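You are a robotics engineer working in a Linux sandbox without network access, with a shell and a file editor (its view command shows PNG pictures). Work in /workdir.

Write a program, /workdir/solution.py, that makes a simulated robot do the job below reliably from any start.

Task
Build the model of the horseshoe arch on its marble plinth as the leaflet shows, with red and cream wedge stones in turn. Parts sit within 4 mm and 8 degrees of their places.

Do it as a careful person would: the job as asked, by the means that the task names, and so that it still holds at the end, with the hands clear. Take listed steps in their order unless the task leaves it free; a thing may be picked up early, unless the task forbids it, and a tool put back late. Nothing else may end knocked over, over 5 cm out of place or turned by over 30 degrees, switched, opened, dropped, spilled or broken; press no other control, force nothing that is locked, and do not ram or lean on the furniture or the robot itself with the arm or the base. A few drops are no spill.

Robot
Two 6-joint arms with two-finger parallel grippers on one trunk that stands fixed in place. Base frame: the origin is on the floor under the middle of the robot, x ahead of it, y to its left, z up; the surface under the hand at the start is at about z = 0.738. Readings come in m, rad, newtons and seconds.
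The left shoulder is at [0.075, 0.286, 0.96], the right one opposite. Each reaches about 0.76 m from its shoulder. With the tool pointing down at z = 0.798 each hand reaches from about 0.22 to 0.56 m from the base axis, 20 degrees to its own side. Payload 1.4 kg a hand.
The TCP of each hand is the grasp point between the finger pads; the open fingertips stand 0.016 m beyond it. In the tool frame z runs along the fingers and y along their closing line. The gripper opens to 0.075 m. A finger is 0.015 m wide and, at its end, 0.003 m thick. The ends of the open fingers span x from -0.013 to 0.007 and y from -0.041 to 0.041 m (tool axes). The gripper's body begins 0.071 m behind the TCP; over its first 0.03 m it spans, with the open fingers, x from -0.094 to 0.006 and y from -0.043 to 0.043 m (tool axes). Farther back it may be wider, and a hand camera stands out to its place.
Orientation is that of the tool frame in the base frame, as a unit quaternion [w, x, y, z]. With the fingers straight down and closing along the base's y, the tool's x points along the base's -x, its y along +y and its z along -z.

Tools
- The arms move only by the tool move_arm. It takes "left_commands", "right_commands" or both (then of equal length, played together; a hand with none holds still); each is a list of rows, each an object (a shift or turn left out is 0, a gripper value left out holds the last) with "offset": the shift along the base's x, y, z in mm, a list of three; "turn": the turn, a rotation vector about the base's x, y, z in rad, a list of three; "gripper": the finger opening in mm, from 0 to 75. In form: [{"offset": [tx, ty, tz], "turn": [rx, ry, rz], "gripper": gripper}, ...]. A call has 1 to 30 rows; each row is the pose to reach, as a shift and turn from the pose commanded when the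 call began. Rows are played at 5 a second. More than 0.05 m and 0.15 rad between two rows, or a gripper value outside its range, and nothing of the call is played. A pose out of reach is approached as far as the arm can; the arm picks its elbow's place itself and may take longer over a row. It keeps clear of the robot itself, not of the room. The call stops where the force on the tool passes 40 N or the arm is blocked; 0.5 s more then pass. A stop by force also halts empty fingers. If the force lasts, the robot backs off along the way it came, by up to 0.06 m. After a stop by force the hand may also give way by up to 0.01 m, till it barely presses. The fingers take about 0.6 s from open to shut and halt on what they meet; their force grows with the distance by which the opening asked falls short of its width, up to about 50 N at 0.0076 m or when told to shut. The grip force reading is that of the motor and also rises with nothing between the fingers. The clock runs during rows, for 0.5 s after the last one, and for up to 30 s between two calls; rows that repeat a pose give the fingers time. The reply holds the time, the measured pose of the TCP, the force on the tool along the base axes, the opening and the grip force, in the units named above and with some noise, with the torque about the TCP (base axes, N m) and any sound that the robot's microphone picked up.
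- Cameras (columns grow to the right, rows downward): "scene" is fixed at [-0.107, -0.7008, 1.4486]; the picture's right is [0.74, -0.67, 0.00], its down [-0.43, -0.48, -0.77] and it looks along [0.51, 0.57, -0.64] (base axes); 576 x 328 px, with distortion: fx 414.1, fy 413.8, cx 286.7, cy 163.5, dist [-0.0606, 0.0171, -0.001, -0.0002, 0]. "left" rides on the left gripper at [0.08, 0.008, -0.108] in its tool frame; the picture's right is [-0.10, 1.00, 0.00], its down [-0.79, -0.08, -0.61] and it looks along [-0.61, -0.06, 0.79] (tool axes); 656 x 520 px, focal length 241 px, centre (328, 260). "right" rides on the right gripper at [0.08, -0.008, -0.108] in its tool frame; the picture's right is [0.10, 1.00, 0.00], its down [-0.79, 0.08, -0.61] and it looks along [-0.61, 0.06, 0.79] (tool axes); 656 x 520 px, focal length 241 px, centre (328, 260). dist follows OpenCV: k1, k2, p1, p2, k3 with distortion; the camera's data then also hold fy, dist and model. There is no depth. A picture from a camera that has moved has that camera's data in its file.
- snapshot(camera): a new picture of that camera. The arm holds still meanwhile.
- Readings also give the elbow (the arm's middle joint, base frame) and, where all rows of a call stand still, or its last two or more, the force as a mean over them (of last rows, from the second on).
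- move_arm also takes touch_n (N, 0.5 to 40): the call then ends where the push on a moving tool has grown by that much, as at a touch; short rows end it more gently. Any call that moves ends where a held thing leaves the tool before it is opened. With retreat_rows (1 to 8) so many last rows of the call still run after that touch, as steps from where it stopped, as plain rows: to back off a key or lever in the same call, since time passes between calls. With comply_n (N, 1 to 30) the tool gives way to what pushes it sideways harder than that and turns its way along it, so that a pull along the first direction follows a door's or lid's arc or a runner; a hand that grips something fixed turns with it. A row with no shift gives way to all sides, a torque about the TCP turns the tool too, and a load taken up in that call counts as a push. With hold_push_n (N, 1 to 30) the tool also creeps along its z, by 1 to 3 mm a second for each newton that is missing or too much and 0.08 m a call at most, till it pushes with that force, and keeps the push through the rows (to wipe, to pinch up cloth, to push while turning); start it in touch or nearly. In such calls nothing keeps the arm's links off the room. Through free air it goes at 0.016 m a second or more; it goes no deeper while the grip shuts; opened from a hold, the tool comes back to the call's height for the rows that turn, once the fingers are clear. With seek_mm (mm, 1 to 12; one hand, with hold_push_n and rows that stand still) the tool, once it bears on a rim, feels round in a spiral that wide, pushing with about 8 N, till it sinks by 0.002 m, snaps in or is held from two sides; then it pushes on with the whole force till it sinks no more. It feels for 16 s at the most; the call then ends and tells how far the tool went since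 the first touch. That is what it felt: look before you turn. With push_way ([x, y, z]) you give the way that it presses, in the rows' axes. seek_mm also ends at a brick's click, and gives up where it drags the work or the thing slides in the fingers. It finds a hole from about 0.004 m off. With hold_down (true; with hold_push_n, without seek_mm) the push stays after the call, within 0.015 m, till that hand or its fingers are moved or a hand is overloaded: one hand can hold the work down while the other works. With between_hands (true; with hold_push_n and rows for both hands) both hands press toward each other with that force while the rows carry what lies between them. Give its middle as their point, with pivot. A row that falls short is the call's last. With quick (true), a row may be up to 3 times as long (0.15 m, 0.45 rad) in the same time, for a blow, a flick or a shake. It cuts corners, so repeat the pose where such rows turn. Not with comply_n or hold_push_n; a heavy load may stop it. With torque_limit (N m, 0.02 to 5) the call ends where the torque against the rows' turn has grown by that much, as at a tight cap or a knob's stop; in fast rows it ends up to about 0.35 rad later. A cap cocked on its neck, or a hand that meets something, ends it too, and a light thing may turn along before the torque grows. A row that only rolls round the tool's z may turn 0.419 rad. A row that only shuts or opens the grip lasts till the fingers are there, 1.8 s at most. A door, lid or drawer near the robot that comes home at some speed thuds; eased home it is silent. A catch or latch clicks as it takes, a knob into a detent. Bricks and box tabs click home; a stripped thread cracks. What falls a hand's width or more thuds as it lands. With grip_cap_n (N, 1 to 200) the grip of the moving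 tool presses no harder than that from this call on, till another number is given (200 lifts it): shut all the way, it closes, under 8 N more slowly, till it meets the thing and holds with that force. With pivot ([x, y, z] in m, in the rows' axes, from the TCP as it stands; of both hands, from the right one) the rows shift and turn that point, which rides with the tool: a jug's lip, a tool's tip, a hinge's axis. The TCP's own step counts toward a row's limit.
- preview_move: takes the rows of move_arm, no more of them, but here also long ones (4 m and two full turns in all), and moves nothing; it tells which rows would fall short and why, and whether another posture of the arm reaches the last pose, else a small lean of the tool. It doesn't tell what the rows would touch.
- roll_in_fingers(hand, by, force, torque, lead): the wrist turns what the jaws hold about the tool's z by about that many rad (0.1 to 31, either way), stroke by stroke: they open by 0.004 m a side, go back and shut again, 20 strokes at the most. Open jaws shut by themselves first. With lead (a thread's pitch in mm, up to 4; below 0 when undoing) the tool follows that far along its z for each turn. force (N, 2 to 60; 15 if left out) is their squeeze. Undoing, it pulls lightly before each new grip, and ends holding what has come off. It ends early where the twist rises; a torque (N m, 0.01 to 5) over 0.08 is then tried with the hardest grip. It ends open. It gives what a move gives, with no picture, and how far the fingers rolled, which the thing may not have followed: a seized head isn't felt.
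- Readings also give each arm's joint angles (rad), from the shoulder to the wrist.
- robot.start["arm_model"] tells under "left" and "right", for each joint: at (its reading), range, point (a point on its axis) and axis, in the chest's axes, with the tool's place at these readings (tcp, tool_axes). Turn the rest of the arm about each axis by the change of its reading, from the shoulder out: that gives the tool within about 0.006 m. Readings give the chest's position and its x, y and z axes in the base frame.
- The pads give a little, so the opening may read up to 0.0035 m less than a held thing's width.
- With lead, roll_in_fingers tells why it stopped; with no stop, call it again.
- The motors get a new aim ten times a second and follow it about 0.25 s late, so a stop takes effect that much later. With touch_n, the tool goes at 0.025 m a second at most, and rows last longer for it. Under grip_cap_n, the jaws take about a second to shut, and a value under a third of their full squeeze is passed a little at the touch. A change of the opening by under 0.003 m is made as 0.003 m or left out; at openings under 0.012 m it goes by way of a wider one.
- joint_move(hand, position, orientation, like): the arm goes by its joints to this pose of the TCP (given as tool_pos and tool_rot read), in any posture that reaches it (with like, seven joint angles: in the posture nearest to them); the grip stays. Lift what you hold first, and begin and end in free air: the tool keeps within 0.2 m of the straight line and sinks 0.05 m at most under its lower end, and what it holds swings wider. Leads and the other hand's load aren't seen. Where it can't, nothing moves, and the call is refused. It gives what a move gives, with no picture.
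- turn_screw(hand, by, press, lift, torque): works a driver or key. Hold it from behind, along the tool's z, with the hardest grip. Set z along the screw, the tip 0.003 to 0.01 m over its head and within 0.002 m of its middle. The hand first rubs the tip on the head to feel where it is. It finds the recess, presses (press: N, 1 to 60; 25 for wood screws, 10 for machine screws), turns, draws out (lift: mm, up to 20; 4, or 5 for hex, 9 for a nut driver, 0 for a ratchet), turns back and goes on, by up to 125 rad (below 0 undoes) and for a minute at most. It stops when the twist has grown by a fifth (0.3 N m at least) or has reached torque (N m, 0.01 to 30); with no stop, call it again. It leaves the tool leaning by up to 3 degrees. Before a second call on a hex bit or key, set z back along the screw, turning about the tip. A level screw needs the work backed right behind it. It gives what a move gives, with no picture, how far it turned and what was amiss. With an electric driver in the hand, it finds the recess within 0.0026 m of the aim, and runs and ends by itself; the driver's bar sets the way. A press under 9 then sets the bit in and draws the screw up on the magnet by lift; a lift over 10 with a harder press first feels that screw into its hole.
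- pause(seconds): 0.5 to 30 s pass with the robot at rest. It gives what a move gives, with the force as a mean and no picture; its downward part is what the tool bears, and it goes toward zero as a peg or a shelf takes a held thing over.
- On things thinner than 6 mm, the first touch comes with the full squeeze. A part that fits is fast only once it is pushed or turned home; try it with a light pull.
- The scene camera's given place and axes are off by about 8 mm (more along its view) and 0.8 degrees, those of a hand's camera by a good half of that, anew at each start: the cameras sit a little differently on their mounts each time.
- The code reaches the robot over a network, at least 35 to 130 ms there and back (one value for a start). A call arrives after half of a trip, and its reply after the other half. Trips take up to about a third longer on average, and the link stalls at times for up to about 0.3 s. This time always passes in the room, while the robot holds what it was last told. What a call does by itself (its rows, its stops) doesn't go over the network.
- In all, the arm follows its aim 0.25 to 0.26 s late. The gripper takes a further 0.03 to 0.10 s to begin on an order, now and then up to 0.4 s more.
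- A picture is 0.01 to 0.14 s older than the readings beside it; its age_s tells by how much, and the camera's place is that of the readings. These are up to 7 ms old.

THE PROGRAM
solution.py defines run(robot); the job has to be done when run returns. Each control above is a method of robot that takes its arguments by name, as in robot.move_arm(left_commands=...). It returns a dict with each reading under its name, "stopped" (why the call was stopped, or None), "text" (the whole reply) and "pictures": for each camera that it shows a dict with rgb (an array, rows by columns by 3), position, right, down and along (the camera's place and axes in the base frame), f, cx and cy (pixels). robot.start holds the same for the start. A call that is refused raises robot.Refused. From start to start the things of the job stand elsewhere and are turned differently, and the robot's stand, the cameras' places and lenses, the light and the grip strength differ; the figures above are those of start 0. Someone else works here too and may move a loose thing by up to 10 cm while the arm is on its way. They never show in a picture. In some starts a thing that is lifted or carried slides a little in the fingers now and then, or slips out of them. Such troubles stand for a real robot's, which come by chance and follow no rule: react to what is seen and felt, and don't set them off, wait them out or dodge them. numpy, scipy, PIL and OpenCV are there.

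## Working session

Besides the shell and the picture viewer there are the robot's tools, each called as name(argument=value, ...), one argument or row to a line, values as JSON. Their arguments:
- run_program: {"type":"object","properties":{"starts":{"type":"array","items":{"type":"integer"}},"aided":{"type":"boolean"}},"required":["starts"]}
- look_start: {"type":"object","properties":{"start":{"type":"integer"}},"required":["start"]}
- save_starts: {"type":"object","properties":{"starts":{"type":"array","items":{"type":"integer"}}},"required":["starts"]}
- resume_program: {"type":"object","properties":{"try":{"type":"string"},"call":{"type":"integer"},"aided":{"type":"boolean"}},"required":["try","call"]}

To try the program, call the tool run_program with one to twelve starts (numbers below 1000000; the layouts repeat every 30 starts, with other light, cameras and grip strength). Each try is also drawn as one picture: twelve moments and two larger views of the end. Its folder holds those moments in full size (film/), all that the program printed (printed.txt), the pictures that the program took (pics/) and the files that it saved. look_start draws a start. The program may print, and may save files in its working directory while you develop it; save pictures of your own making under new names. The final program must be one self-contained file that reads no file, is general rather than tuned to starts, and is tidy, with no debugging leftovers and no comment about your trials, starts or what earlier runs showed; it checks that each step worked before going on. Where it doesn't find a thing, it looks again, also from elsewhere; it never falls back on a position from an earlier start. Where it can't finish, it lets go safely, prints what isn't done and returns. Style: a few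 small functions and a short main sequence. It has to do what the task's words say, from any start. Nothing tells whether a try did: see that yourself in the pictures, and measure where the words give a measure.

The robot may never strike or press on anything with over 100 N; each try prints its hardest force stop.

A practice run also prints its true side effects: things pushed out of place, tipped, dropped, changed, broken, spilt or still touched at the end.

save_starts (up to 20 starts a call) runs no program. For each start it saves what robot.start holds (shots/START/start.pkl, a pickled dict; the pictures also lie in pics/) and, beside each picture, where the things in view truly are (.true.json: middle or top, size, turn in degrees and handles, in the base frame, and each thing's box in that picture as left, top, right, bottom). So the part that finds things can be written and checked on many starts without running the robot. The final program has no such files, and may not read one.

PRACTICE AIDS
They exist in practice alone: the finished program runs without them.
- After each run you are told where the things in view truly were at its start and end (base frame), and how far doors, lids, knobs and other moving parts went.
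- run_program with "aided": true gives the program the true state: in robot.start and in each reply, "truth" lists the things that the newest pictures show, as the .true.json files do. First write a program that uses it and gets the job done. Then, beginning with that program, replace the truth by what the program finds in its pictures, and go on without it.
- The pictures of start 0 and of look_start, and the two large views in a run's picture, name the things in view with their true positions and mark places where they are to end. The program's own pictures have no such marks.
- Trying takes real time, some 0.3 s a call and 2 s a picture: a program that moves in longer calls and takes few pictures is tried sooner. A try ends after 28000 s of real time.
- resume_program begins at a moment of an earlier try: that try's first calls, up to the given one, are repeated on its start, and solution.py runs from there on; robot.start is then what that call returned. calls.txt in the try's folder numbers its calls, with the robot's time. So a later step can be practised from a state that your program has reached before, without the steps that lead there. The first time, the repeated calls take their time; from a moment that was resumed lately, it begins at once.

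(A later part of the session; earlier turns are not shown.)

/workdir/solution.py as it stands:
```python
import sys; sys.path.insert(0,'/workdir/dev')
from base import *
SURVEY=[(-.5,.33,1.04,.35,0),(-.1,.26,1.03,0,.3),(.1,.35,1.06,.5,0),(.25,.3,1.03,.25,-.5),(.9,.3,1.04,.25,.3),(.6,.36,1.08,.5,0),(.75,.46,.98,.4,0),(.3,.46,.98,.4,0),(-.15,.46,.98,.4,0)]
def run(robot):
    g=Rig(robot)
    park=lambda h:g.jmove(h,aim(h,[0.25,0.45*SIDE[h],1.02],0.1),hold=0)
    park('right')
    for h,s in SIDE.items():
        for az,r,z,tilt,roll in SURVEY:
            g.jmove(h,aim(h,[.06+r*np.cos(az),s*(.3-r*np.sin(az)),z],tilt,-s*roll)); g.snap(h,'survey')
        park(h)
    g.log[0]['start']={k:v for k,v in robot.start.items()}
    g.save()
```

```bash
cd /workdir && wc -l dev/src/*.py && cat dev/build.py && cat dev/src/10_geometry.py dev/src/20_parts.py
```

```text
  160 dev/src/10_geometry.py
  209 dev/src/20_parts.py
  269 dev/src/30_belief.py
  311 dev/src/40_finding.py
  321 dev/src/50_planning.py
  415 dev/src/60_acting.py
 1685 total
"""joins dev/src into dev/sol.py; with an argument also writes solution.py (final: plain; else with the dev hook)"""
import glob,sys
s=''.join(open(f).read() for f in sorted(glob.glob('/workdir/dev/src/*.py'))).rstrip()+'\n'
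open('/workdir/dev/sol.py','w').write(s)
if len(sys.argv)>1:
    open('/workdir/solution.py','w').write(s if sys.argv[1]=='final' else s+'\n\n'+open('/workdir/dev/hook.py').read())
"""Builds the model of the horseshoe arch on its plinth.

The hand cameras match edge models of the parts to the pictures.  One Kalman filter holds
the poses of all things together with the errors of the arms.  Each part is then carried to
its seat, if need be by way of a free spot on the table, and every step is checked by sight.
Lengths are in metres, except in the tables of shapes, which are in millimetres.
"""
from copy import copy
from itertools import product

import cv2
import numpy as np
from numpy.linalg import inv, norm
from scipy.spatial import ConvexHull, cKDTree
from scipy.spatial.transform import Rotation

MM = 0.001
TABLE = 0.738  # The world frame is tied to the table top; the arms' height above it is estimated.
X, Y, Z = np.eye(3)
RANDOM = np.random.default_rng(0)


class Setback(Exception):
    """A step did not work; the scene has to be looked at and planned anew."""


# ---------------------------------------------------------------- geometry

def pose(place=(0, 0, 0), turn=(0, 0, 0)):
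    """4x4 transforms from positions and rotation vectors, which may be stacked."""
    place, turn = np.broadcast_arrays(np.asarray(place, float), np.asarray(turn, float))
    T = np.zeros(place.shape[:-1] + (4, 4))
    matrices = Rotation.from_rotvec(turn.reshape(-1, 3).copy()).as_matrix()
    T[..., :3, :3], T[..., :3, 3], T[..., 3, 3] = matrices.reshape(place.shape + (3,)), place, 1
    return T


def spins(axis, count, span=2 * np.pi):
    return pose(turn=np.outer(np.arange(count) * span / count, axis))


def apply(T, points):
    return np.asarray(points) @ np.swapaxes(T[..., :3, :3], -1, -2) + (
        T[:3, 3] if T.ndim == 2 else T[..., None, :3, 3])


def moved(T, shift, turn=(0, 0, 0)):
    """T shifted, and turned about its own origin, along the axes of its parent."""
    result = pose(turn=turn) @ T + pose(shift) - np.eye(4)
    result[..., :3, 3] = T[..., :3, 3] + shift
    return result


def step_to(A, B):
    """The shift and turn that take pose A to pose B."""
    turn = Rotation.from_matrix(B[..., :3, :3] @ np.swapaxes(A[..., :3, :3], -1, -2))
    return B[..., :3, 3] - A[..., :3, 3], turn.as_rotvec()


def unit(v):
    return v / np.maximum(norm(v, axis=-1, keepdims=True), 1e-12)


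def turn_onto(a, b):
    """The shortest turn that takes direction a to direction b."""
    axis = np.cross(a, b)
    return unit(axis if norm(axis) > 1e-9 else Y) * np.arctan2(norm(axis), np.dot(a, b))


def grid(*axes):
    return np.stack(np.meshgrid(*axes, indexing="ij"), -1).reshape(-1, len(axes)).astype(float)


def span(reach, step):
    return np.arange(-round(reach / step), round(reach / step) + 1) * step


# ---------------------------------------------------------------- shapes

def lathe(profile, x=0, sides=36):
    """The rings of a round body with the given (radius, height) profile."""
    a = np.arange(sides) * 2 * np.pi / sides
    return np.array([np.c_[x + r * np.cos(a), r * np.sin(a), 0 * a + z] for r, z in profile]) * MM


def prism(profile, front, back):
    """The two rings of a prism with the given (x, z) profile."""
    x, z = np.array(profile, float).T
    return np.array([np.c_[x, 0 * x + y, z] for y in (front, back)]) * MM


def box(x, y, z):
    return prism([(x[0], z[0]), (x[1], z[0]), (x[1], z[1]), (x[0], z[1])], *y)


def body_edges(rings):
    """Each edge of a body as its two ends and the normals of the faces that meet there."""
    ahead, axis = np.roll(rings, -1, 1), unit(rings[-1].mean(0) - rings[0].mean(0))
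    sense = np.sign(np.cross(rings[0], ahead[0]).sum(0) @ axis)
    walls = sense * unit(np.cross(ahead[:-1] - rings[:-1], rings[1:] - rings[:-1]))
    cap = np.broadcast_to(axis, walls[:1].shape)
    faces = np.concatenate([-cap, walls, cap])
    around = np.stack([rings, ahead, faces[:-1], faces[1:]], 2)
    along = np.stack([rings[:-1], rings[1:], walls, np.roll(walls, 1, 1)], 2)
    return np.concatenate([around, along]).reshape(-1, 4, 3)


def line_on(points, normal):
    """The edges of a line that is drawn on a face."""
    normals = np.broadcast_to(normal, points[1:].shape)
    return np.stack([points[:-1], points[1:], normals, normals], 1)


def skin(corners, spacing):
    """Points spread over the convex hull of the corners."""
    triangles = corners[ConvexHull(corners).simplices]
    areas = norm(np.cross(*np.swapaxes(triangles[:, 1:] - triangles[:, :1], 0, 1)), axis=1)
    picks = RANDOM.choice(len(areas), int(areas.sum() / spacing ** 2), p=areas / areas.sum())
    return np.einsum("ij,ijk->ik", RANDOM.dirichlet([1, 1, 1], len(picks)), triangles[picks])


class Shape:
    """Points on the edges of a thing, and the convex pieces that it fills."""

    def __init__(self, bodies, lines=(), pieces=None, spacing=3 * MM):
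        edges = np.concatenate([body_edges(body) for body in bodies] + list(lines))
        counts = np.ceil(norm(edges[:, 1] - edges[:, 0], axis=1) / spacing).astype(int)
        share = np.concatenate([(np.arange(n) + 0.5) / n for n in counts])[:, None]
        edges = np.repeat(edges, counts, 0)
        self.points = edges[:, 0] * (1 - share) + edges[:, 1] * share
        self.tangents, self.normals = unit(edges[:, 1] - edges[:, 0]), edges[:, 2:]
        fold = (edges[:, 2] * edges[:, 3]).sum(1)
        self.sharp = (fold < 0.9) | (fold > 0.99999)
        self.pieces = [piece.reshape(-1, 3) for piece in pieces or bodies]
        self.planes = [np.unique(ConvexHull(p).equations.round(6), axis=0) for p in self.pieces]
        self.corners = np.concatenate(self.pieces)
        self.skin = np.concatenate([self.points] + [skin(p, spacing) for p in self.pieces])
        self.middle = (self.points.min(0) + self.points.max(0)) / 2
        self.radius = norm(self.corners - self.middle, axis=1).max()

    def hides(self, eye, points, margin):
        """Which of the points this shape, grown by the margin, hides from the eye."""
        rays = points - eye
        nearest = np.clip(rays @ (self.middle - eye) / (rays * rays).sum(1), 0, 1)
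        close = norm(eye + rays * nearest[:, None] - self.middle, axis=1) < self.radius + margin
        hidden = np.zeros(len(points), bool)
        for planes in self.planes if close.any() else ():
            slope = rays[close] @ planes[:, :3].T + 1e-12
            cut = (margin - planes[:, :3] @ eye - planes[:, 3]) / slope
            enters = np.where(slope < 0, cut, 0).max(1).clip(min=0)
            hidden[close] |= enters < np.where(slope > 0, cut, 1).min(1).clip(max=1)
        return hidden

    def edges_seen(self, eye):
        """Indices of the edge points that show from the eye."""
        facing = np.einsum("ijk,ik->ij", self.normals, unit(eye - self.points))
        seen = np.flatnonzero((facing.prod(1) < 0) | self.sharp & (facing.min(1) > 0.12))
        return seen[~self.hides(eye, self.points[seen], -0.4 * MM)]


# ---------------------------------------------------------------- the kit

ROD_X, ROD_TOP, PLINTH_TOP = 72, 160, 21
ARCH_CENTRE, STONE_RADIUS = 27.5, 74.3  # above the tympanum's foot; of a wedge's middle
PINCH = np.array([-0.5, 0, 11]) * MM  # the point of the tool frame that is put on a part's grip
POINTING_DOWN = pose(turn=np.pi * Y)


class Kind:
    """A kind of thing: its shape and colour, how it can lie and how it can be held.

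    likes:  turns that leave it looking the same
    downs:  its directions that can point down on the table, the usual one first
    grips:  (point between the pads, closing direction, width, cost); those that cost
            2 or more only serve to bring it to a better place on the table
    """

    def __init__(self, name, shape, colour="pale", likes=spins(Z, 1), downs=(-Z,), grips=()):
        self.name, self.shape, self.colour, self.likes = name, shape, colour, likes
        self.round = len(likes) > 2
        self.clearness = {"teal": 0.75, "black": 0.9}.get(colour, 1)  # dark things show fewer edges
        self.rests = [self.resting(unit(np.array(down, float))) for down in downs]
        grasps = [(pose(np.multiply(point, MM), turn_onto(Y, closing)) @ lean @ POINTING_DOWN
                   @ flip @ pose(-PINCH), width * MM, cost)
                  for point, closing, width, cost in grips
                  for lean, flip in product(spins(Y, 60), spins(Z, 1 if len(likes) > 1 else 2))]
        self.grasps, self.widths, self.costs = (np.array([g[i] for g in grasps]) for i in range(3))

    def offset(self, A, B):
        """The distance and the angle between two poses of it, as far as they can be told apart."""
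        angle = (norm(turn_onto(A[:3, 2], B[:3, 2])) if self.round
                 else norm(step_to(A @ self.likes, B)[1], axis=1).min())
        return norm(apply(A, self.shape.middle) - apply(B, self.shape.middle)), angle

    def held_by(self, grasp, width):
        """This kind with one more grasp: the one by which a hand holds it now."""
        closing = np.abs(self.grasps[self.costs < 2, :3, 1] @ grasp[:3, 1]).max()
        kind = copy(self)
        kind.grasps, kind.widths = np.r_[self.grasps, [grasp]], np.r_[self.widths, width]
        kind.costs = np.r_[self.costs, 1.5 if self.round or closing > 0.985 else 3]
        return kind

    def resting(self, down):
        """The pose in which it lies on the table over the origin with that direction down."""
        T = pose(turn=turn_onto(down, -Z))
        x, y, _ = apply(T, self.shape.middle)
        return moved(T, [-x, -y, TABLE - apply(T, self.shape.corners)[:, 2].min()])


def bore(height):
    rims = lathe([(3.3, 0), (3.3, height)], sides=16)
    return [line_on(np.r_[rim, rim[:1]], normal) for rim, normal in zip(rims, (-Z, Z))]


def turned_part(name, profile, width, heights, downs):
    grips = [((0, 0, z), Y, width, 0.1 * i) for i, z in enumerate(heights)]
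    shape = Shape([lathe(profile)], bore(profile[-1][1]))
    return Kind(name, shape, likes=spins(Z, 24), downs=downs, grips=grips)


def springer():
    side = np.array([(23, 0), (23, 36), (-16.4, 36), (-16.9, 29), (-18.3, 22), (-20.7, 15),
                     (-24, 8), (-32, 8), (-32, 0)])
    pieces = [prism(side[i], -15, 15) for i in ([0, 1, 2, 4], [0, 4, 6], [0, 6, 7, 8])]
    grips = [((1, 0, 20), Y, 30, 0), ((2, 0, 28), Y, 30, 0.3), ((3, 0, 31), X, 40.5, 1.5)]
    return Kind("springer block", Shape([prism(side, -15, 15)], bore(36), pieces),
                downs=(-Z, Y, -Y, X, Z, (-28, 0, 15.6)), grips=grips)


def tympanum():
    def disc(radius):
        low = np.arcsin(ARCH_CENTRE / radius)
        a = np.linspace(-low, np.pi + low, 40)
        return np.c_[radius * np.cos(a), ARCH_CENTRE + radius * np.sin(a)]

    bodies = [prism(disc(61.4), -18.45, -15.9), prism(disc(55), -15.9, 15.9),
              prism(disc(61.4), 15.9, 18.45)]
    borders = [line_on(ring, face) for ring, face in zip(prism(disc(56.7), -18.45, 18.45), (-Y, Y))]
    grips = [((0, 0, 58), Y, 36.9, 0), ((0, 0, 70), Y, 36.9, 0.4)]
    return Kind("tympanum panel", Shape(bodies, borders), "teal", spins(Z, 2), (-Z, Y), grips)


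def wedge(name, colour):
    side = [(-9.4, -19.45), (9.4, -19.45), (16.3, 19.45), (-16.3, 19.45)]
    grips = [((0, 0, 4), Y, 30, 0), ((0, 0, 9), Y, 30, 0.2)]
    for s in (1, -1):
        grips += [((5 * s, 0, 11), Y, 30, 0.5), ((8 * s, 0, 14), Y, 30, 1), ((3 * s, 0, 0), Z, 38.9, 2),
                  ((3 * s, 0, 0), -Z, 38.9, 2)]
    return Kind(name, Shape([prism(side, -15, 15)]), colour, spins(Z, 2),
                ((38.9, 0, -6.9), -Z, Y, Z), grips)


FOOT = turned_part("column foot", [(19.6, 0), (19.6, 7.6), (14.5, 16)], 38.5, (7.5, 8.7, 9.8), (-Z, Z))
SHAFT = turned_part("column shaft", [(11.8, 0), (11.8, 70)], 24, (53, 60), (-Z, X))
CAPITAL = turned_part("column capital", [(13.8, 0), (20.75, 12.7), (20.75, 24)], 41, (15, 18), (-Z, Z))
SPRINGER, TYMPANUM = springer(), tympanum()
RED, CREAM = wedge("red wedge stone", "red"), wedge("cream wedge stone", "pale")
STOCK = {TYMPANUM: 1, FOOT: 2, SHAFT: 2, CAPITAL: 2, SPRINGER: 2, RED: 5, CREAM: 4}
PLINTH = Kind("marble plinth", colour="black", likes=spins(Z, 2), shape=Shape(
    [box((-129.7, 129.7), (-49.3, 49.3), (0, PLINTH_TOP))]
    + [lathe([(3, PLINTH_TOP), (3, ROD_TOP - 4), (1, ROD_TOP)], x, 16) for x in (ROD_X, -ROD_X)]))
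ROD = Kind("rod", PLINTH.shape, likes=spins(Z, 24),
           grips=[((0, 0, z), Y, 16, z / 40) for z in (35, 45, 55, 65, 75, 88)])
LEAFLET = Kind("leaflet", Shape(
    [], [line_on(np.array([(-97, -210.4, 5), (-97, 210.4, 5), (53.7, 210.4, 265.6),
                           (53.7, -210.4, 265.6), (-97, -210.4, 5)]) * MM, (-0.75 ** 0.5, 0, 0.5))],
    [prism([(-97, 0), (-97, 5), (53.7, 265.6), (97, 0)], -210.4, 210.4)], spacing=8 * MM))


class Seat:
    """A part's place in the plinth's frame, and the ways to bring it there.

    A way is the part's shifts from the seat on arrival, while aiming and at release, and a cost.
    """

    def __init__(self, kind, place, turn, ways):
        self.kind, self.local = kind, pose(np.multiply(place, MM), turn)
        self.doubt = {SPRINGER: (0.3, 0.3, 0.4, 4, 4, 30), TYMPANUM: (0.6, 0.6, 0.5, 6, 6, 12), RED: (1, 0.8, 1, 15, 30, 25),
                      CREAM: (1, 0.8, 1, 15, 30, 25)}.get(kind, (0.3, 0.3, 0.4, 4, 4, 0))
        self.ways = [(np.array(shifts) * MM, cost) for shifts, cost in ways]


def building_steps():
    """The seats in the leaflet's order; those of one step may be filled in any order."""
    steps, z = [], PLINTH_TOP
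    for kind, height in ((FOOT, 16), (SHAFT, 70), (CAPITAL, 24), (SPRINGER, 36)):
        above = (ROD_TOP + 4 - z) * Z
        short = (2, 20, 35, 48, 60) if kind is FOOT else (0.5,)  # the rod may bar the palm
        ways = [([above + 10 * Z, above, gap * Z], 0.03 * gap) for gap in short]
        steps.append([Seat(kind, (s * ROD_X, 0, z), (s < 0) * np.pi * Z, ways) for s in (1, -1)])
        z += height
    steps.append([Seat(TYMPANUM, (0, 0, z - 28), 0 * Z, [([42 * Z, 31 * Z, 0 * Z], 0)])])
    for i, kind in enumerate((RED, CREAM, RED, CREAM, RED)):
        steps.append([])
        for lean in {np.radians(80 - 20 * i), np.radians(20 * i - 80)}:
            out = np.array([np.sin(lean), 0, np.cos(lean)])
            up = np.sign(lean) * np.cross(out, Y)
            ways = [([13 * out + 10 * Z, 9 * out + 3 * up, gap * out + 0.7 * up], 0.3 * gap)
                    for gap in ((0.7, 2.5, 4) if i > 2 else (0.7,))]
            steps[-1].append(Seat(kind, (z - 28 + ARCH_CENTRE) * Z + STONE_RADIUS * out, lean * Y, ways))
    return steps


# ---------------------------------------------------------------- the robot's build

SIDES = {"left": 1, "right": -1}
LOWEST = np.array([-2.583, -1.535, 0.35, -1.535, 0.035, -2.059])
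HIGHEST = np.array([3.019, 2.059, 3.054, 1.535, 3.106, 2.059])
SHOULDER, UPPER_ARM, FOREARM, CROOK, WRIST = 0.02, 0.264, 0.25224, 0.24018, 0.074
TCP = np.array([0.044, 0, 0.1663])
WEIGHTS = [((0, 0, 0.13), 13.7), ((-0.05, 0, 0.12), 9.3), ((-0.03, 0, 0.06), 4.4),
           ((0, 0, 0.035), 3.9), ((0, 0, 0.08), 5.9)]  # where each link's weight acts, and N
GIVE = np.array([0, 0.55, 0.55, 6, 6, 0]) * 1e-3  # rad per N m that the motors do not see
OPEN = 75 * MM
FINGER_SIDE = np.array([(5.5, 16, 3.5), (-6, 16, 3.5), (-18, 3, 4), (-35, -15, 6), (-51, -28, 8),
                        (-95, -51, 10), (-95, -70, 20), (5.5, -70, 26), (5.5, -46, 25)])  # x, z, thick
FINGERS = {s: Shape([prism(FINGER_SIDE[:, :2], 0, s * FINGER_SIDE[:, 2])], spacing=0.02)
           for s in (1, -1)}
PALM = Shape([box((-94, 12), (-65, 65), (-200, -66))], spacing=0.02)
FINGER_OUTLINE = np.array([(4, 59.8, -42.1), (4, 46.1, -9.4), (5, 40.6, 16.5), (5, 37.8, 15.6),
                           (-6, 37.9, 16.5), (-18, 38, 3.7), (-48, 40.4, -26.5)]) * MM
OPEN_HAND = Kind("open hand", Shape(
    [], [line_on(FINGER_OUTLINE * (1, s, 1), X) for s in (1, -1)], PALM.pieces[:1], 2 * MM))


def link_poses(side, q):
    """The poses of the six links and of the tool, seen from the arm's base."""
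    places = [(0, 0, 0), SHOULDER * X, UPPER_ARM * Z, (-0.06, 0, 0.245), WRIST * Z, (0, 0, 0), TCP]
    angles = (q - np.pi / 2 * np.eye(6)[4]) @ np.eye(6, 7)
    links = pose(places, joint_axes(side) * angles[..., None])
    for i in range(1, 7):
        links[..., i, :, :] = links[..., i - 1, :, :] @ links[..., i, :, :]
    return links


def joint_axes(side):
    return np.array([-side * Z, Y, Y, Y, -side * X, -side * Z, 0 * Z])


def solve_joints(side, T):
    """Joint angles for tool poses seen from the arm's base; out of reach the elbow is straight."""
    x, z = T[..., :3, 0], T[..., :3, 2]
    wrist = T[..., :3, 3] - T[..., :3, :3] @ TCP
    heading = np.arctan2(wrist[..., 1], wrist[..., 0])
    c, s = np.cos(heading), np.sin(heading)
    pitch = np.arctan2(z[..., 0] * c + z[..., 1] * s, z[..., 2]) % (2 * np.pi)
    swing = np.arcsin(np.clip(z[..., 1] * c - z[..., 0] * s, -1, 1))
    out = np.hypot(wrist[..., 0], wrist[..., 1]) - SHOULDER - WRIST * np.sin(pitch)
    up = wrist[..., 2] - WRIST * np.cos(pitch)
    stretch = (out ** 2 + up ** 2 - UPPER_ARM ** 2 - FOREARM ** 2) / (2 * UPPER_ARM * FOREARM)
    elbow = np.arccos(np.clip(stretch, -1, 1))
    lift = np.arctan2(out, up) - np.arctan2(FOREARM * np.sin(elbow), UPPER_ARM + FOREARM * np.cos(elbow))
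    unrolled = np.stack([np.cos(pitch) * c, np.cos(pitch) * s, -np.sin(pitch)], -1)
    roll = np.arctan2((np.cross(unrolled, x) * z).sum(-1), (unrolled * x).sum(-1))
    return np.stack([-side * heading, lift, elbow + CROOK, pitch - lift - elbow - CROOK,
                     np.pi / 2 + side * swing, -side * roll], -1)


def sag(side, q):
    """How far the arm's weight bends each joint beyond its reading."""
    links = link_poses(side, q)
    axes = np.einsum("ijk,ik->ij", links[:6, :3, :3], joint_axes(side)[:6])
    torque = np.zeros(6)
    for i, (centre, weight) in enumerate(WEIGHTS, 2):
        levers = apply(links[i - 1], centre) - links[:i, :3, 3]
        torque[:i] += (np.cross(levers, -weight * Z) * axes[:i]).sum(1)
    return torque * GIVE + 0.002 * np.tanh(torque / 0.05)
```

```bash
cd /workdir && cat dev/src/30_belief.py
```

```text
# ---------------------------------------------------------------- what is known, and how well

class Belief:
    """One Gaussian over the errors of everything that is estimated, in slots of six."""

    def __init__(self, slots=56):
        self.mean, self.cov = np.zeros(6 * slots), np.zeros((6 * slots, 6 * slots))
        self.free = list(np.arange(6 * slots).reshape(-1, 6))

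    def claim(self, sigma=0):
        slot = self.free.pop(0)
        self.reset(slot, sigma)
        return slot

    def release(self, slot):
        self.reset(slot, 0)
        self.free.append(slot)

    def reset(self, slot, sigma):
        self.mean[slot] = self.cov[slot] = self.cov[:, slot] = 0
        self.loosen(slot, sigma)

    def loosen(self, slot, sigma):
        """Adds doubt, given in mm and mrad."""
        self.cov[slot, slot] += (np.asarray(sigma) * 1e-3) ** 2

    def root(self):
        """A matrix that turns unit noise into errors with this covariance."""
        used = np.flatnonzero(self.cov.diagonal())
        values, vectors = np.linalg.eigh(self.cov[np.ix_(used, used)])
        root = np.zeros((len(self.mean), len(used)))
        root[used] = vectors * np.sqrt(values.clip(min=0))
        return root


class Frame:
    """An estimated pose that rides on a parent; with no parent it stands in the world."""

    def __init__(self, belief, local, sigma, parent=None):
        self.belief, self.slot = belief, belief.claim()
        self.attach(parent, local, sigma)

    def attach(self, parent, local, sigma, pivot=None):
        self.parent, self.local = parent, local
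        self.pivot = local[:3, 3] if pivot is None else pivot
        self.belief.reset(self.slot, sigma)

    def relative(self):
        error = self.belief.mean[self.slot]
        T = pose(turn=error[3:])
        T[:3, 3] = self.pivot + error[:3] - T[:3, :3] @ self.pivot
        return T @ self.local

    def pose(self):
        return self.parent.pose() @ self.relative() if self.parent else self.relative()

    def motion(self):
        """The world twist (shift, turn) of this frame for each number in the belief."""
        above = self.parent.pose() if self.parent else np.eye(4)
        J = self.parent.motion() if self.parent else np.zeros((6, len(self.belief.mean)))
        axes = above[:3, :3]
        J[:3, self.slot[:3]] = J[3:, self.slot[3:]] = axes
        J[:3, self.slot[3:]] = np.cross(apply(above, self.pivot), axes.T).T
        return J


class Thing(Frame):
    def __init__(self, belief, kind, local, sigma, parent=None):
        super().__init__(belief, local, sigma, parent)
        self.kind = kind
        self.seat = None
        self.match, self.share = None, 0  # how well and how much of it the last picture showed
        self.judged_from = np.inf  # the distance from which its kind was last told
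        self.seen_from = []

    def middle(self):
        return apply(self.pose(), self.kind.shape.middle)

    def confirmed(self):
        return any(norm(eye - self.seen_from[0]) > 0.04 for eye in self.seen_from)


def camera_pose(picture):
    axes = np.column_stack([picture[axis] for axis in ("right", "down", "along")])
    return pose(picture["position"], Rotation.from_matrix(axes).as_rotvec())


def tool_pose(reply, hand):
    turn = Rotation.from_quat(np.roll(reply[hand + "_tool_rot"], -1))
    return pose(reply[hand + "_tool_pos"], turn.as_rotvec())


class ArmModel:
    """Where an arm and its camera truly are, given the readings."""

    def __init__(self, belief, hand, start):
        self.belief, self.hand, self.side = belief, hand, SIDES[hand]
        self.socket = pose((0.06, 0.3 * self.side, 0.96))
        self.base = Frame(belief, self.socket, (4, 4, 10, 10, 10, 10))
        self.offsets, self.slack = belief.claim(25), belief.claim()
        self.mount = inv(tool_pose(start, hand)) @ camera_pose(start["pictures"][hand])
        self.camera = Frame(belief, self.mount, (3.5, 3.5, 3.5, 5, 5, 5), self)
        self.outline = Thing(belief, OPEN_HAND, np.eye(4), (0.1, 0.1, 0.1, 1, 1, 1), self)
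        self.width = start[hand + "_width"]
        self.read(tool_pose(start, hand))
        self.pictured_at, self.cache = self.q, (None, None)

    def read(self, tool):
        self.q = solve_joints(self.side, inv(self.socket) @ tool)

    def note_picture(self, picture):
        """Takes the posture from a picture; the play and the small errors are new each time."""
        self.read(camera_pose(picture) @ inv(self.mount))
        self.belief.reset(self.slack, (2, 1, 1, 1.3, 1.3, 1.5))
        travel, self.pictured_at = np.sqrt(norm(self.q - self.pictured_at)), self.q
        self.belief.loosen(self.offsets, 0.4 * travel)
        self.belief.loosen(self.base.slot, 0.15 * travel)

    def rough(self):
        """Whether no picture has told the arm's errors yet."""
        J = self.camera.motion()[3:5]
        return np.trace(J @ self.belief.cov @ J.T) > 0.02 ** 2

    def links(self, q):
        bent = q + sag(self.side, q) + self.belief.mean[self.offsets]
        return self.base.pose() @ link_poses(self.side, bent)

    def links_now(self):
        key = self.q.tobytes() + self.belief.mean.tobytes()
        if key != self.cache[0]:
            self.cache = key, self.links(self.q + self.belief.mean[self.slack])
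        return self.cache[1]

    def pose(self):
        return self.links_now()[-1]

    def motion(self):
        J, links = self.base.motion(), self.links_now()[:6]
        axes = np.einsum("ijk,ik->ij", links[:, :3, :3], joint_axes(self.side)[:6])
        J[:, self.offsets] = J[:, self.slack] = np.c_[np.cross(links[:, :3, 3], axes), axes].T
        return J

    def joints_for(self, T):
        """The readings at which the tool truly has the poses T, the sag left aside."""
        return solve_joints(self.side, inv(self.base.pose()) @ T) - self.belief.mean[self.offsets]

    def blinds(self):
        """The shapes of the hand, with their poses, that block its own camera's view."""
        return [(PALM, self.pose())] + [
            (shape, self.pose() @ pose(s * self.width / 2 * Y)) for s, shape in FINGERS.items()]


# ---------------------------------------------------------------- pictures

CHANNELS = np.float32([[0.3, 0.59, 0.11], [0.8, -0.8, 0], [0.4, 0.4, -0.8]])


def sample(image, pixels, method=cv2.INTER_LINEAR, outside=0):
    pixels = pixels.astype(np.float32)
    return cv2.remap(image, pixels[..., 0], pixels[..., 1], method, borderValue=outside)


class View:
    """A picture of a hand camera, prepared for finding edges and colours in it."""

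    def __init__(self, picture, arm):
        self.arm, self.f = arm, picture["f"]
        self.centre = np.array([picture["cx"], picture["cy"]]) - 0.5
        rgb = cv2.GaussianBlur(np.float32(picture["rgb"]), (0, 0), 0.6)
        image = cv2.transform(rgb, CHANNELS)
        usual = np.median(image[:len(image) // 2, :, 0])
        gain, self.light = np.clip(130 / usual, 1, 2), image[..., 0] / usual
        self.slopes = [cv2.Sobel(image, -1, *way, scale=gain / 8) for way in ((1, 0), (0, 1))]
        self.redness = cv2.GaussianBlur(np.log((rgb[..., 0] + 10) / (rgb[..., 1] + 10)), (0, 0), 0.8)
        self.refresh()

    def refresh(self):
        self.camera = self.arm.camera.pose()
        self.eye = self.camera[:3, 3]

    def project(self, points):
        local = (points - self.eye) @ self.camera[:3, :3]
        return local[..., :2] / local[..., 2:].clip(min=1e-3) * self.f + self.centre

    def shows(self, points):
        return (np.abs(self.project(points) - self.centre) < self.centre - 5).all(-1)

    def within_range(self, points, share=1):
        """Whether points of the table are near and steep enough to tell parts apart there."""
        return norm(points - self.eye, axis=-1) < share * min(0.62, 2 * (self.eye[2] - TABLE))

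    def flow(self, points):
        """How the pixels of the points move for each of the six parts of a world twist."""
        local = (points - self.eye) @ self.camera[:3, :3]
        right_down, along = self.camera[:3, :2].T, self.camera[:3, 2]
        shift = (right_down - (local[:, :2] / local[:, 2:])[..., None] * along) * self.f / local[:, 2:, None]
        return np.concatenate([shift, np.cross(points[:, None], shift)], 2)

    def outline(self, shape, T, blinds, most):
        """Pixels, normals and flow of the edge points in sight, and the share that is in sight."""
        facing = shape.edges_seen(apply(inv(T), self.eye))
        seen = facing[self.shows(apply(T, shape.points[facing]))]
        for blind, back in blinds:
            seen = seen[~blind.hides(apply(back, self.eye), apply(back @ T, shape.points[seen]), 0.3 * MM)]
        share = len(seen) / max(len(facing), 1)
        seen = seen[np.linspace(0, len(seen) - 1, min(len(seen), most)).astype(int)]
        points = apply(T, shape.points[seen])
        flow = self.flow(points)
        along = unit(np.einsum("ijk,ik->ij", flow[..., :3], shape.tangents[seen] @ T[:3, :3].T))
        return self.project(points), along[:, ::-1] * (-1, 1), flow, share

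    def slope_across(self, pixels, normals, method=cv2.INTER_CUBIC):
        return sum(sample(self.slopes[i], pixels, method) * normals[:, None, i, None] for i in (0, 1))

    def nearest_edges(self, pixels, normals, reach):
        """For each point, the distance along its normal to the likeliest edge, and its clearness."""
        steps = span(2.5 * reach + 1, 0.5)
        slope = self.slope_across(pixels[:, None] + normals[:, None] * steps[:, None], normals)
        size = norm(slope, axis=2)
        before, peak, after = size[:, :-2], size[:, 1:-1], size[:, 2:]
        offset = steps[1:-1] + 0.25 * (after - before) / np.maximum(2 * peak - before - after, 1e-6)
        offset += 0.16 * np.sign(slope[:, 1:-1, 0])  # blur pushes an edge toward its dark side
        clearness = np.where((peak >= before) & (peak > after), peak ** 2 / (peak ** 2 + 25), 0)
        best = np.arange(len(pixels)), (clearness * np.exp(-0.5 * (offset / reach) ** 2)
                                        * peak ** 0.3).argmax(1)
        return offset[best] * (clearness[best] > 0), clearness[best]

    def fit(self, pixels, normals, flow, weights, z, reaches):
        """Moves the points, by flow @ z with z of unit prior, onto edges.

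        Gives z, its information matrix, and how well an edge bears out each point.
        """
        across = np.einsum("ijk,ij->ik", flow, normals)
        for reach in reaches:
            offset, clearness = self.nearest_edges(pixels + flow @ z, normals, reach)
            wanted = offset + across @ z
            for _ in range(3):
                miss = (wanted - across @ z) / reach
                trust = weights * clearness / (1 + 2 * miss ** 2) ** 2 / (0.3 * reach) ** 2
                information = across.T * trust @ across + np.eye(len(z))
                z = np.linalg.solve(information, across.T @ (trust * wanted))
        return z, information, clearness * np.exp(-0.5 * ((wanted - across @ z) / 0.7) ** 2)

    def search(self, pixels, normals, flow, weights):
        """Like fit, for points that may be many pixels off: tries out the main ways to move."""
        thin = slice(None, None, len(pixels) // 250 + 1)
        pixels, normals, flow, weights = pixels[thin], normals[thin], flow[thin], weights[thin] * thin.step
        _, sizes, ways = np.linalg.svd(flow.reshape(-1, flow.shape[2]), full_matrices=False)
        sizes, ways = sizes[:12] / np.sqrt(len(pixels)), ways[:12]
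        if sizes[0] < 1.2:
            return np.zeros(flow.shape[2])
        flow = flow @ ways.T
        tries = RANDOM.normal(0, 1.3, (int(min(15 * np.prod(1 + sizes[:3]), 4000)), len(ways)))
        tries[:, 3:] = tries[0] = 0
        size = norm(self.slope_across(pixels[:, None] + np.swapaxes(flow @ tries.T, 1, 2), normals,
                                      cv2.INTER_LINEAR), axis=2)
        starts = [0, *np.argsort(-(size / (size + 8)).mean(0))[:10]]
        reaches = [r for r in (6, 6, 4, 4, 3, 2, 1.5, 1) if r < max(sizes[0], 3.5)]
        fits = [self.fit(pixels, normals, flow, weights, tries[i], reaches) for i in starts]
        return max(fits, key=lambda fit: fit[2].mean() - 0.002 * fit[0] @ fit[0])[0] @ ways


def match(normals, support):
    """How well an outline is borne out, with weight on the direction in which it is worst."""
    shares = (normals @ spins(Z, 6, np.pi)[:, :2, 0].T) ** 4
    by_direction = (support @ shares + 2 * support.mean()) / (shares.sum(0) + 2)
    return (support.mean() + by_direction.min()) / 2
```

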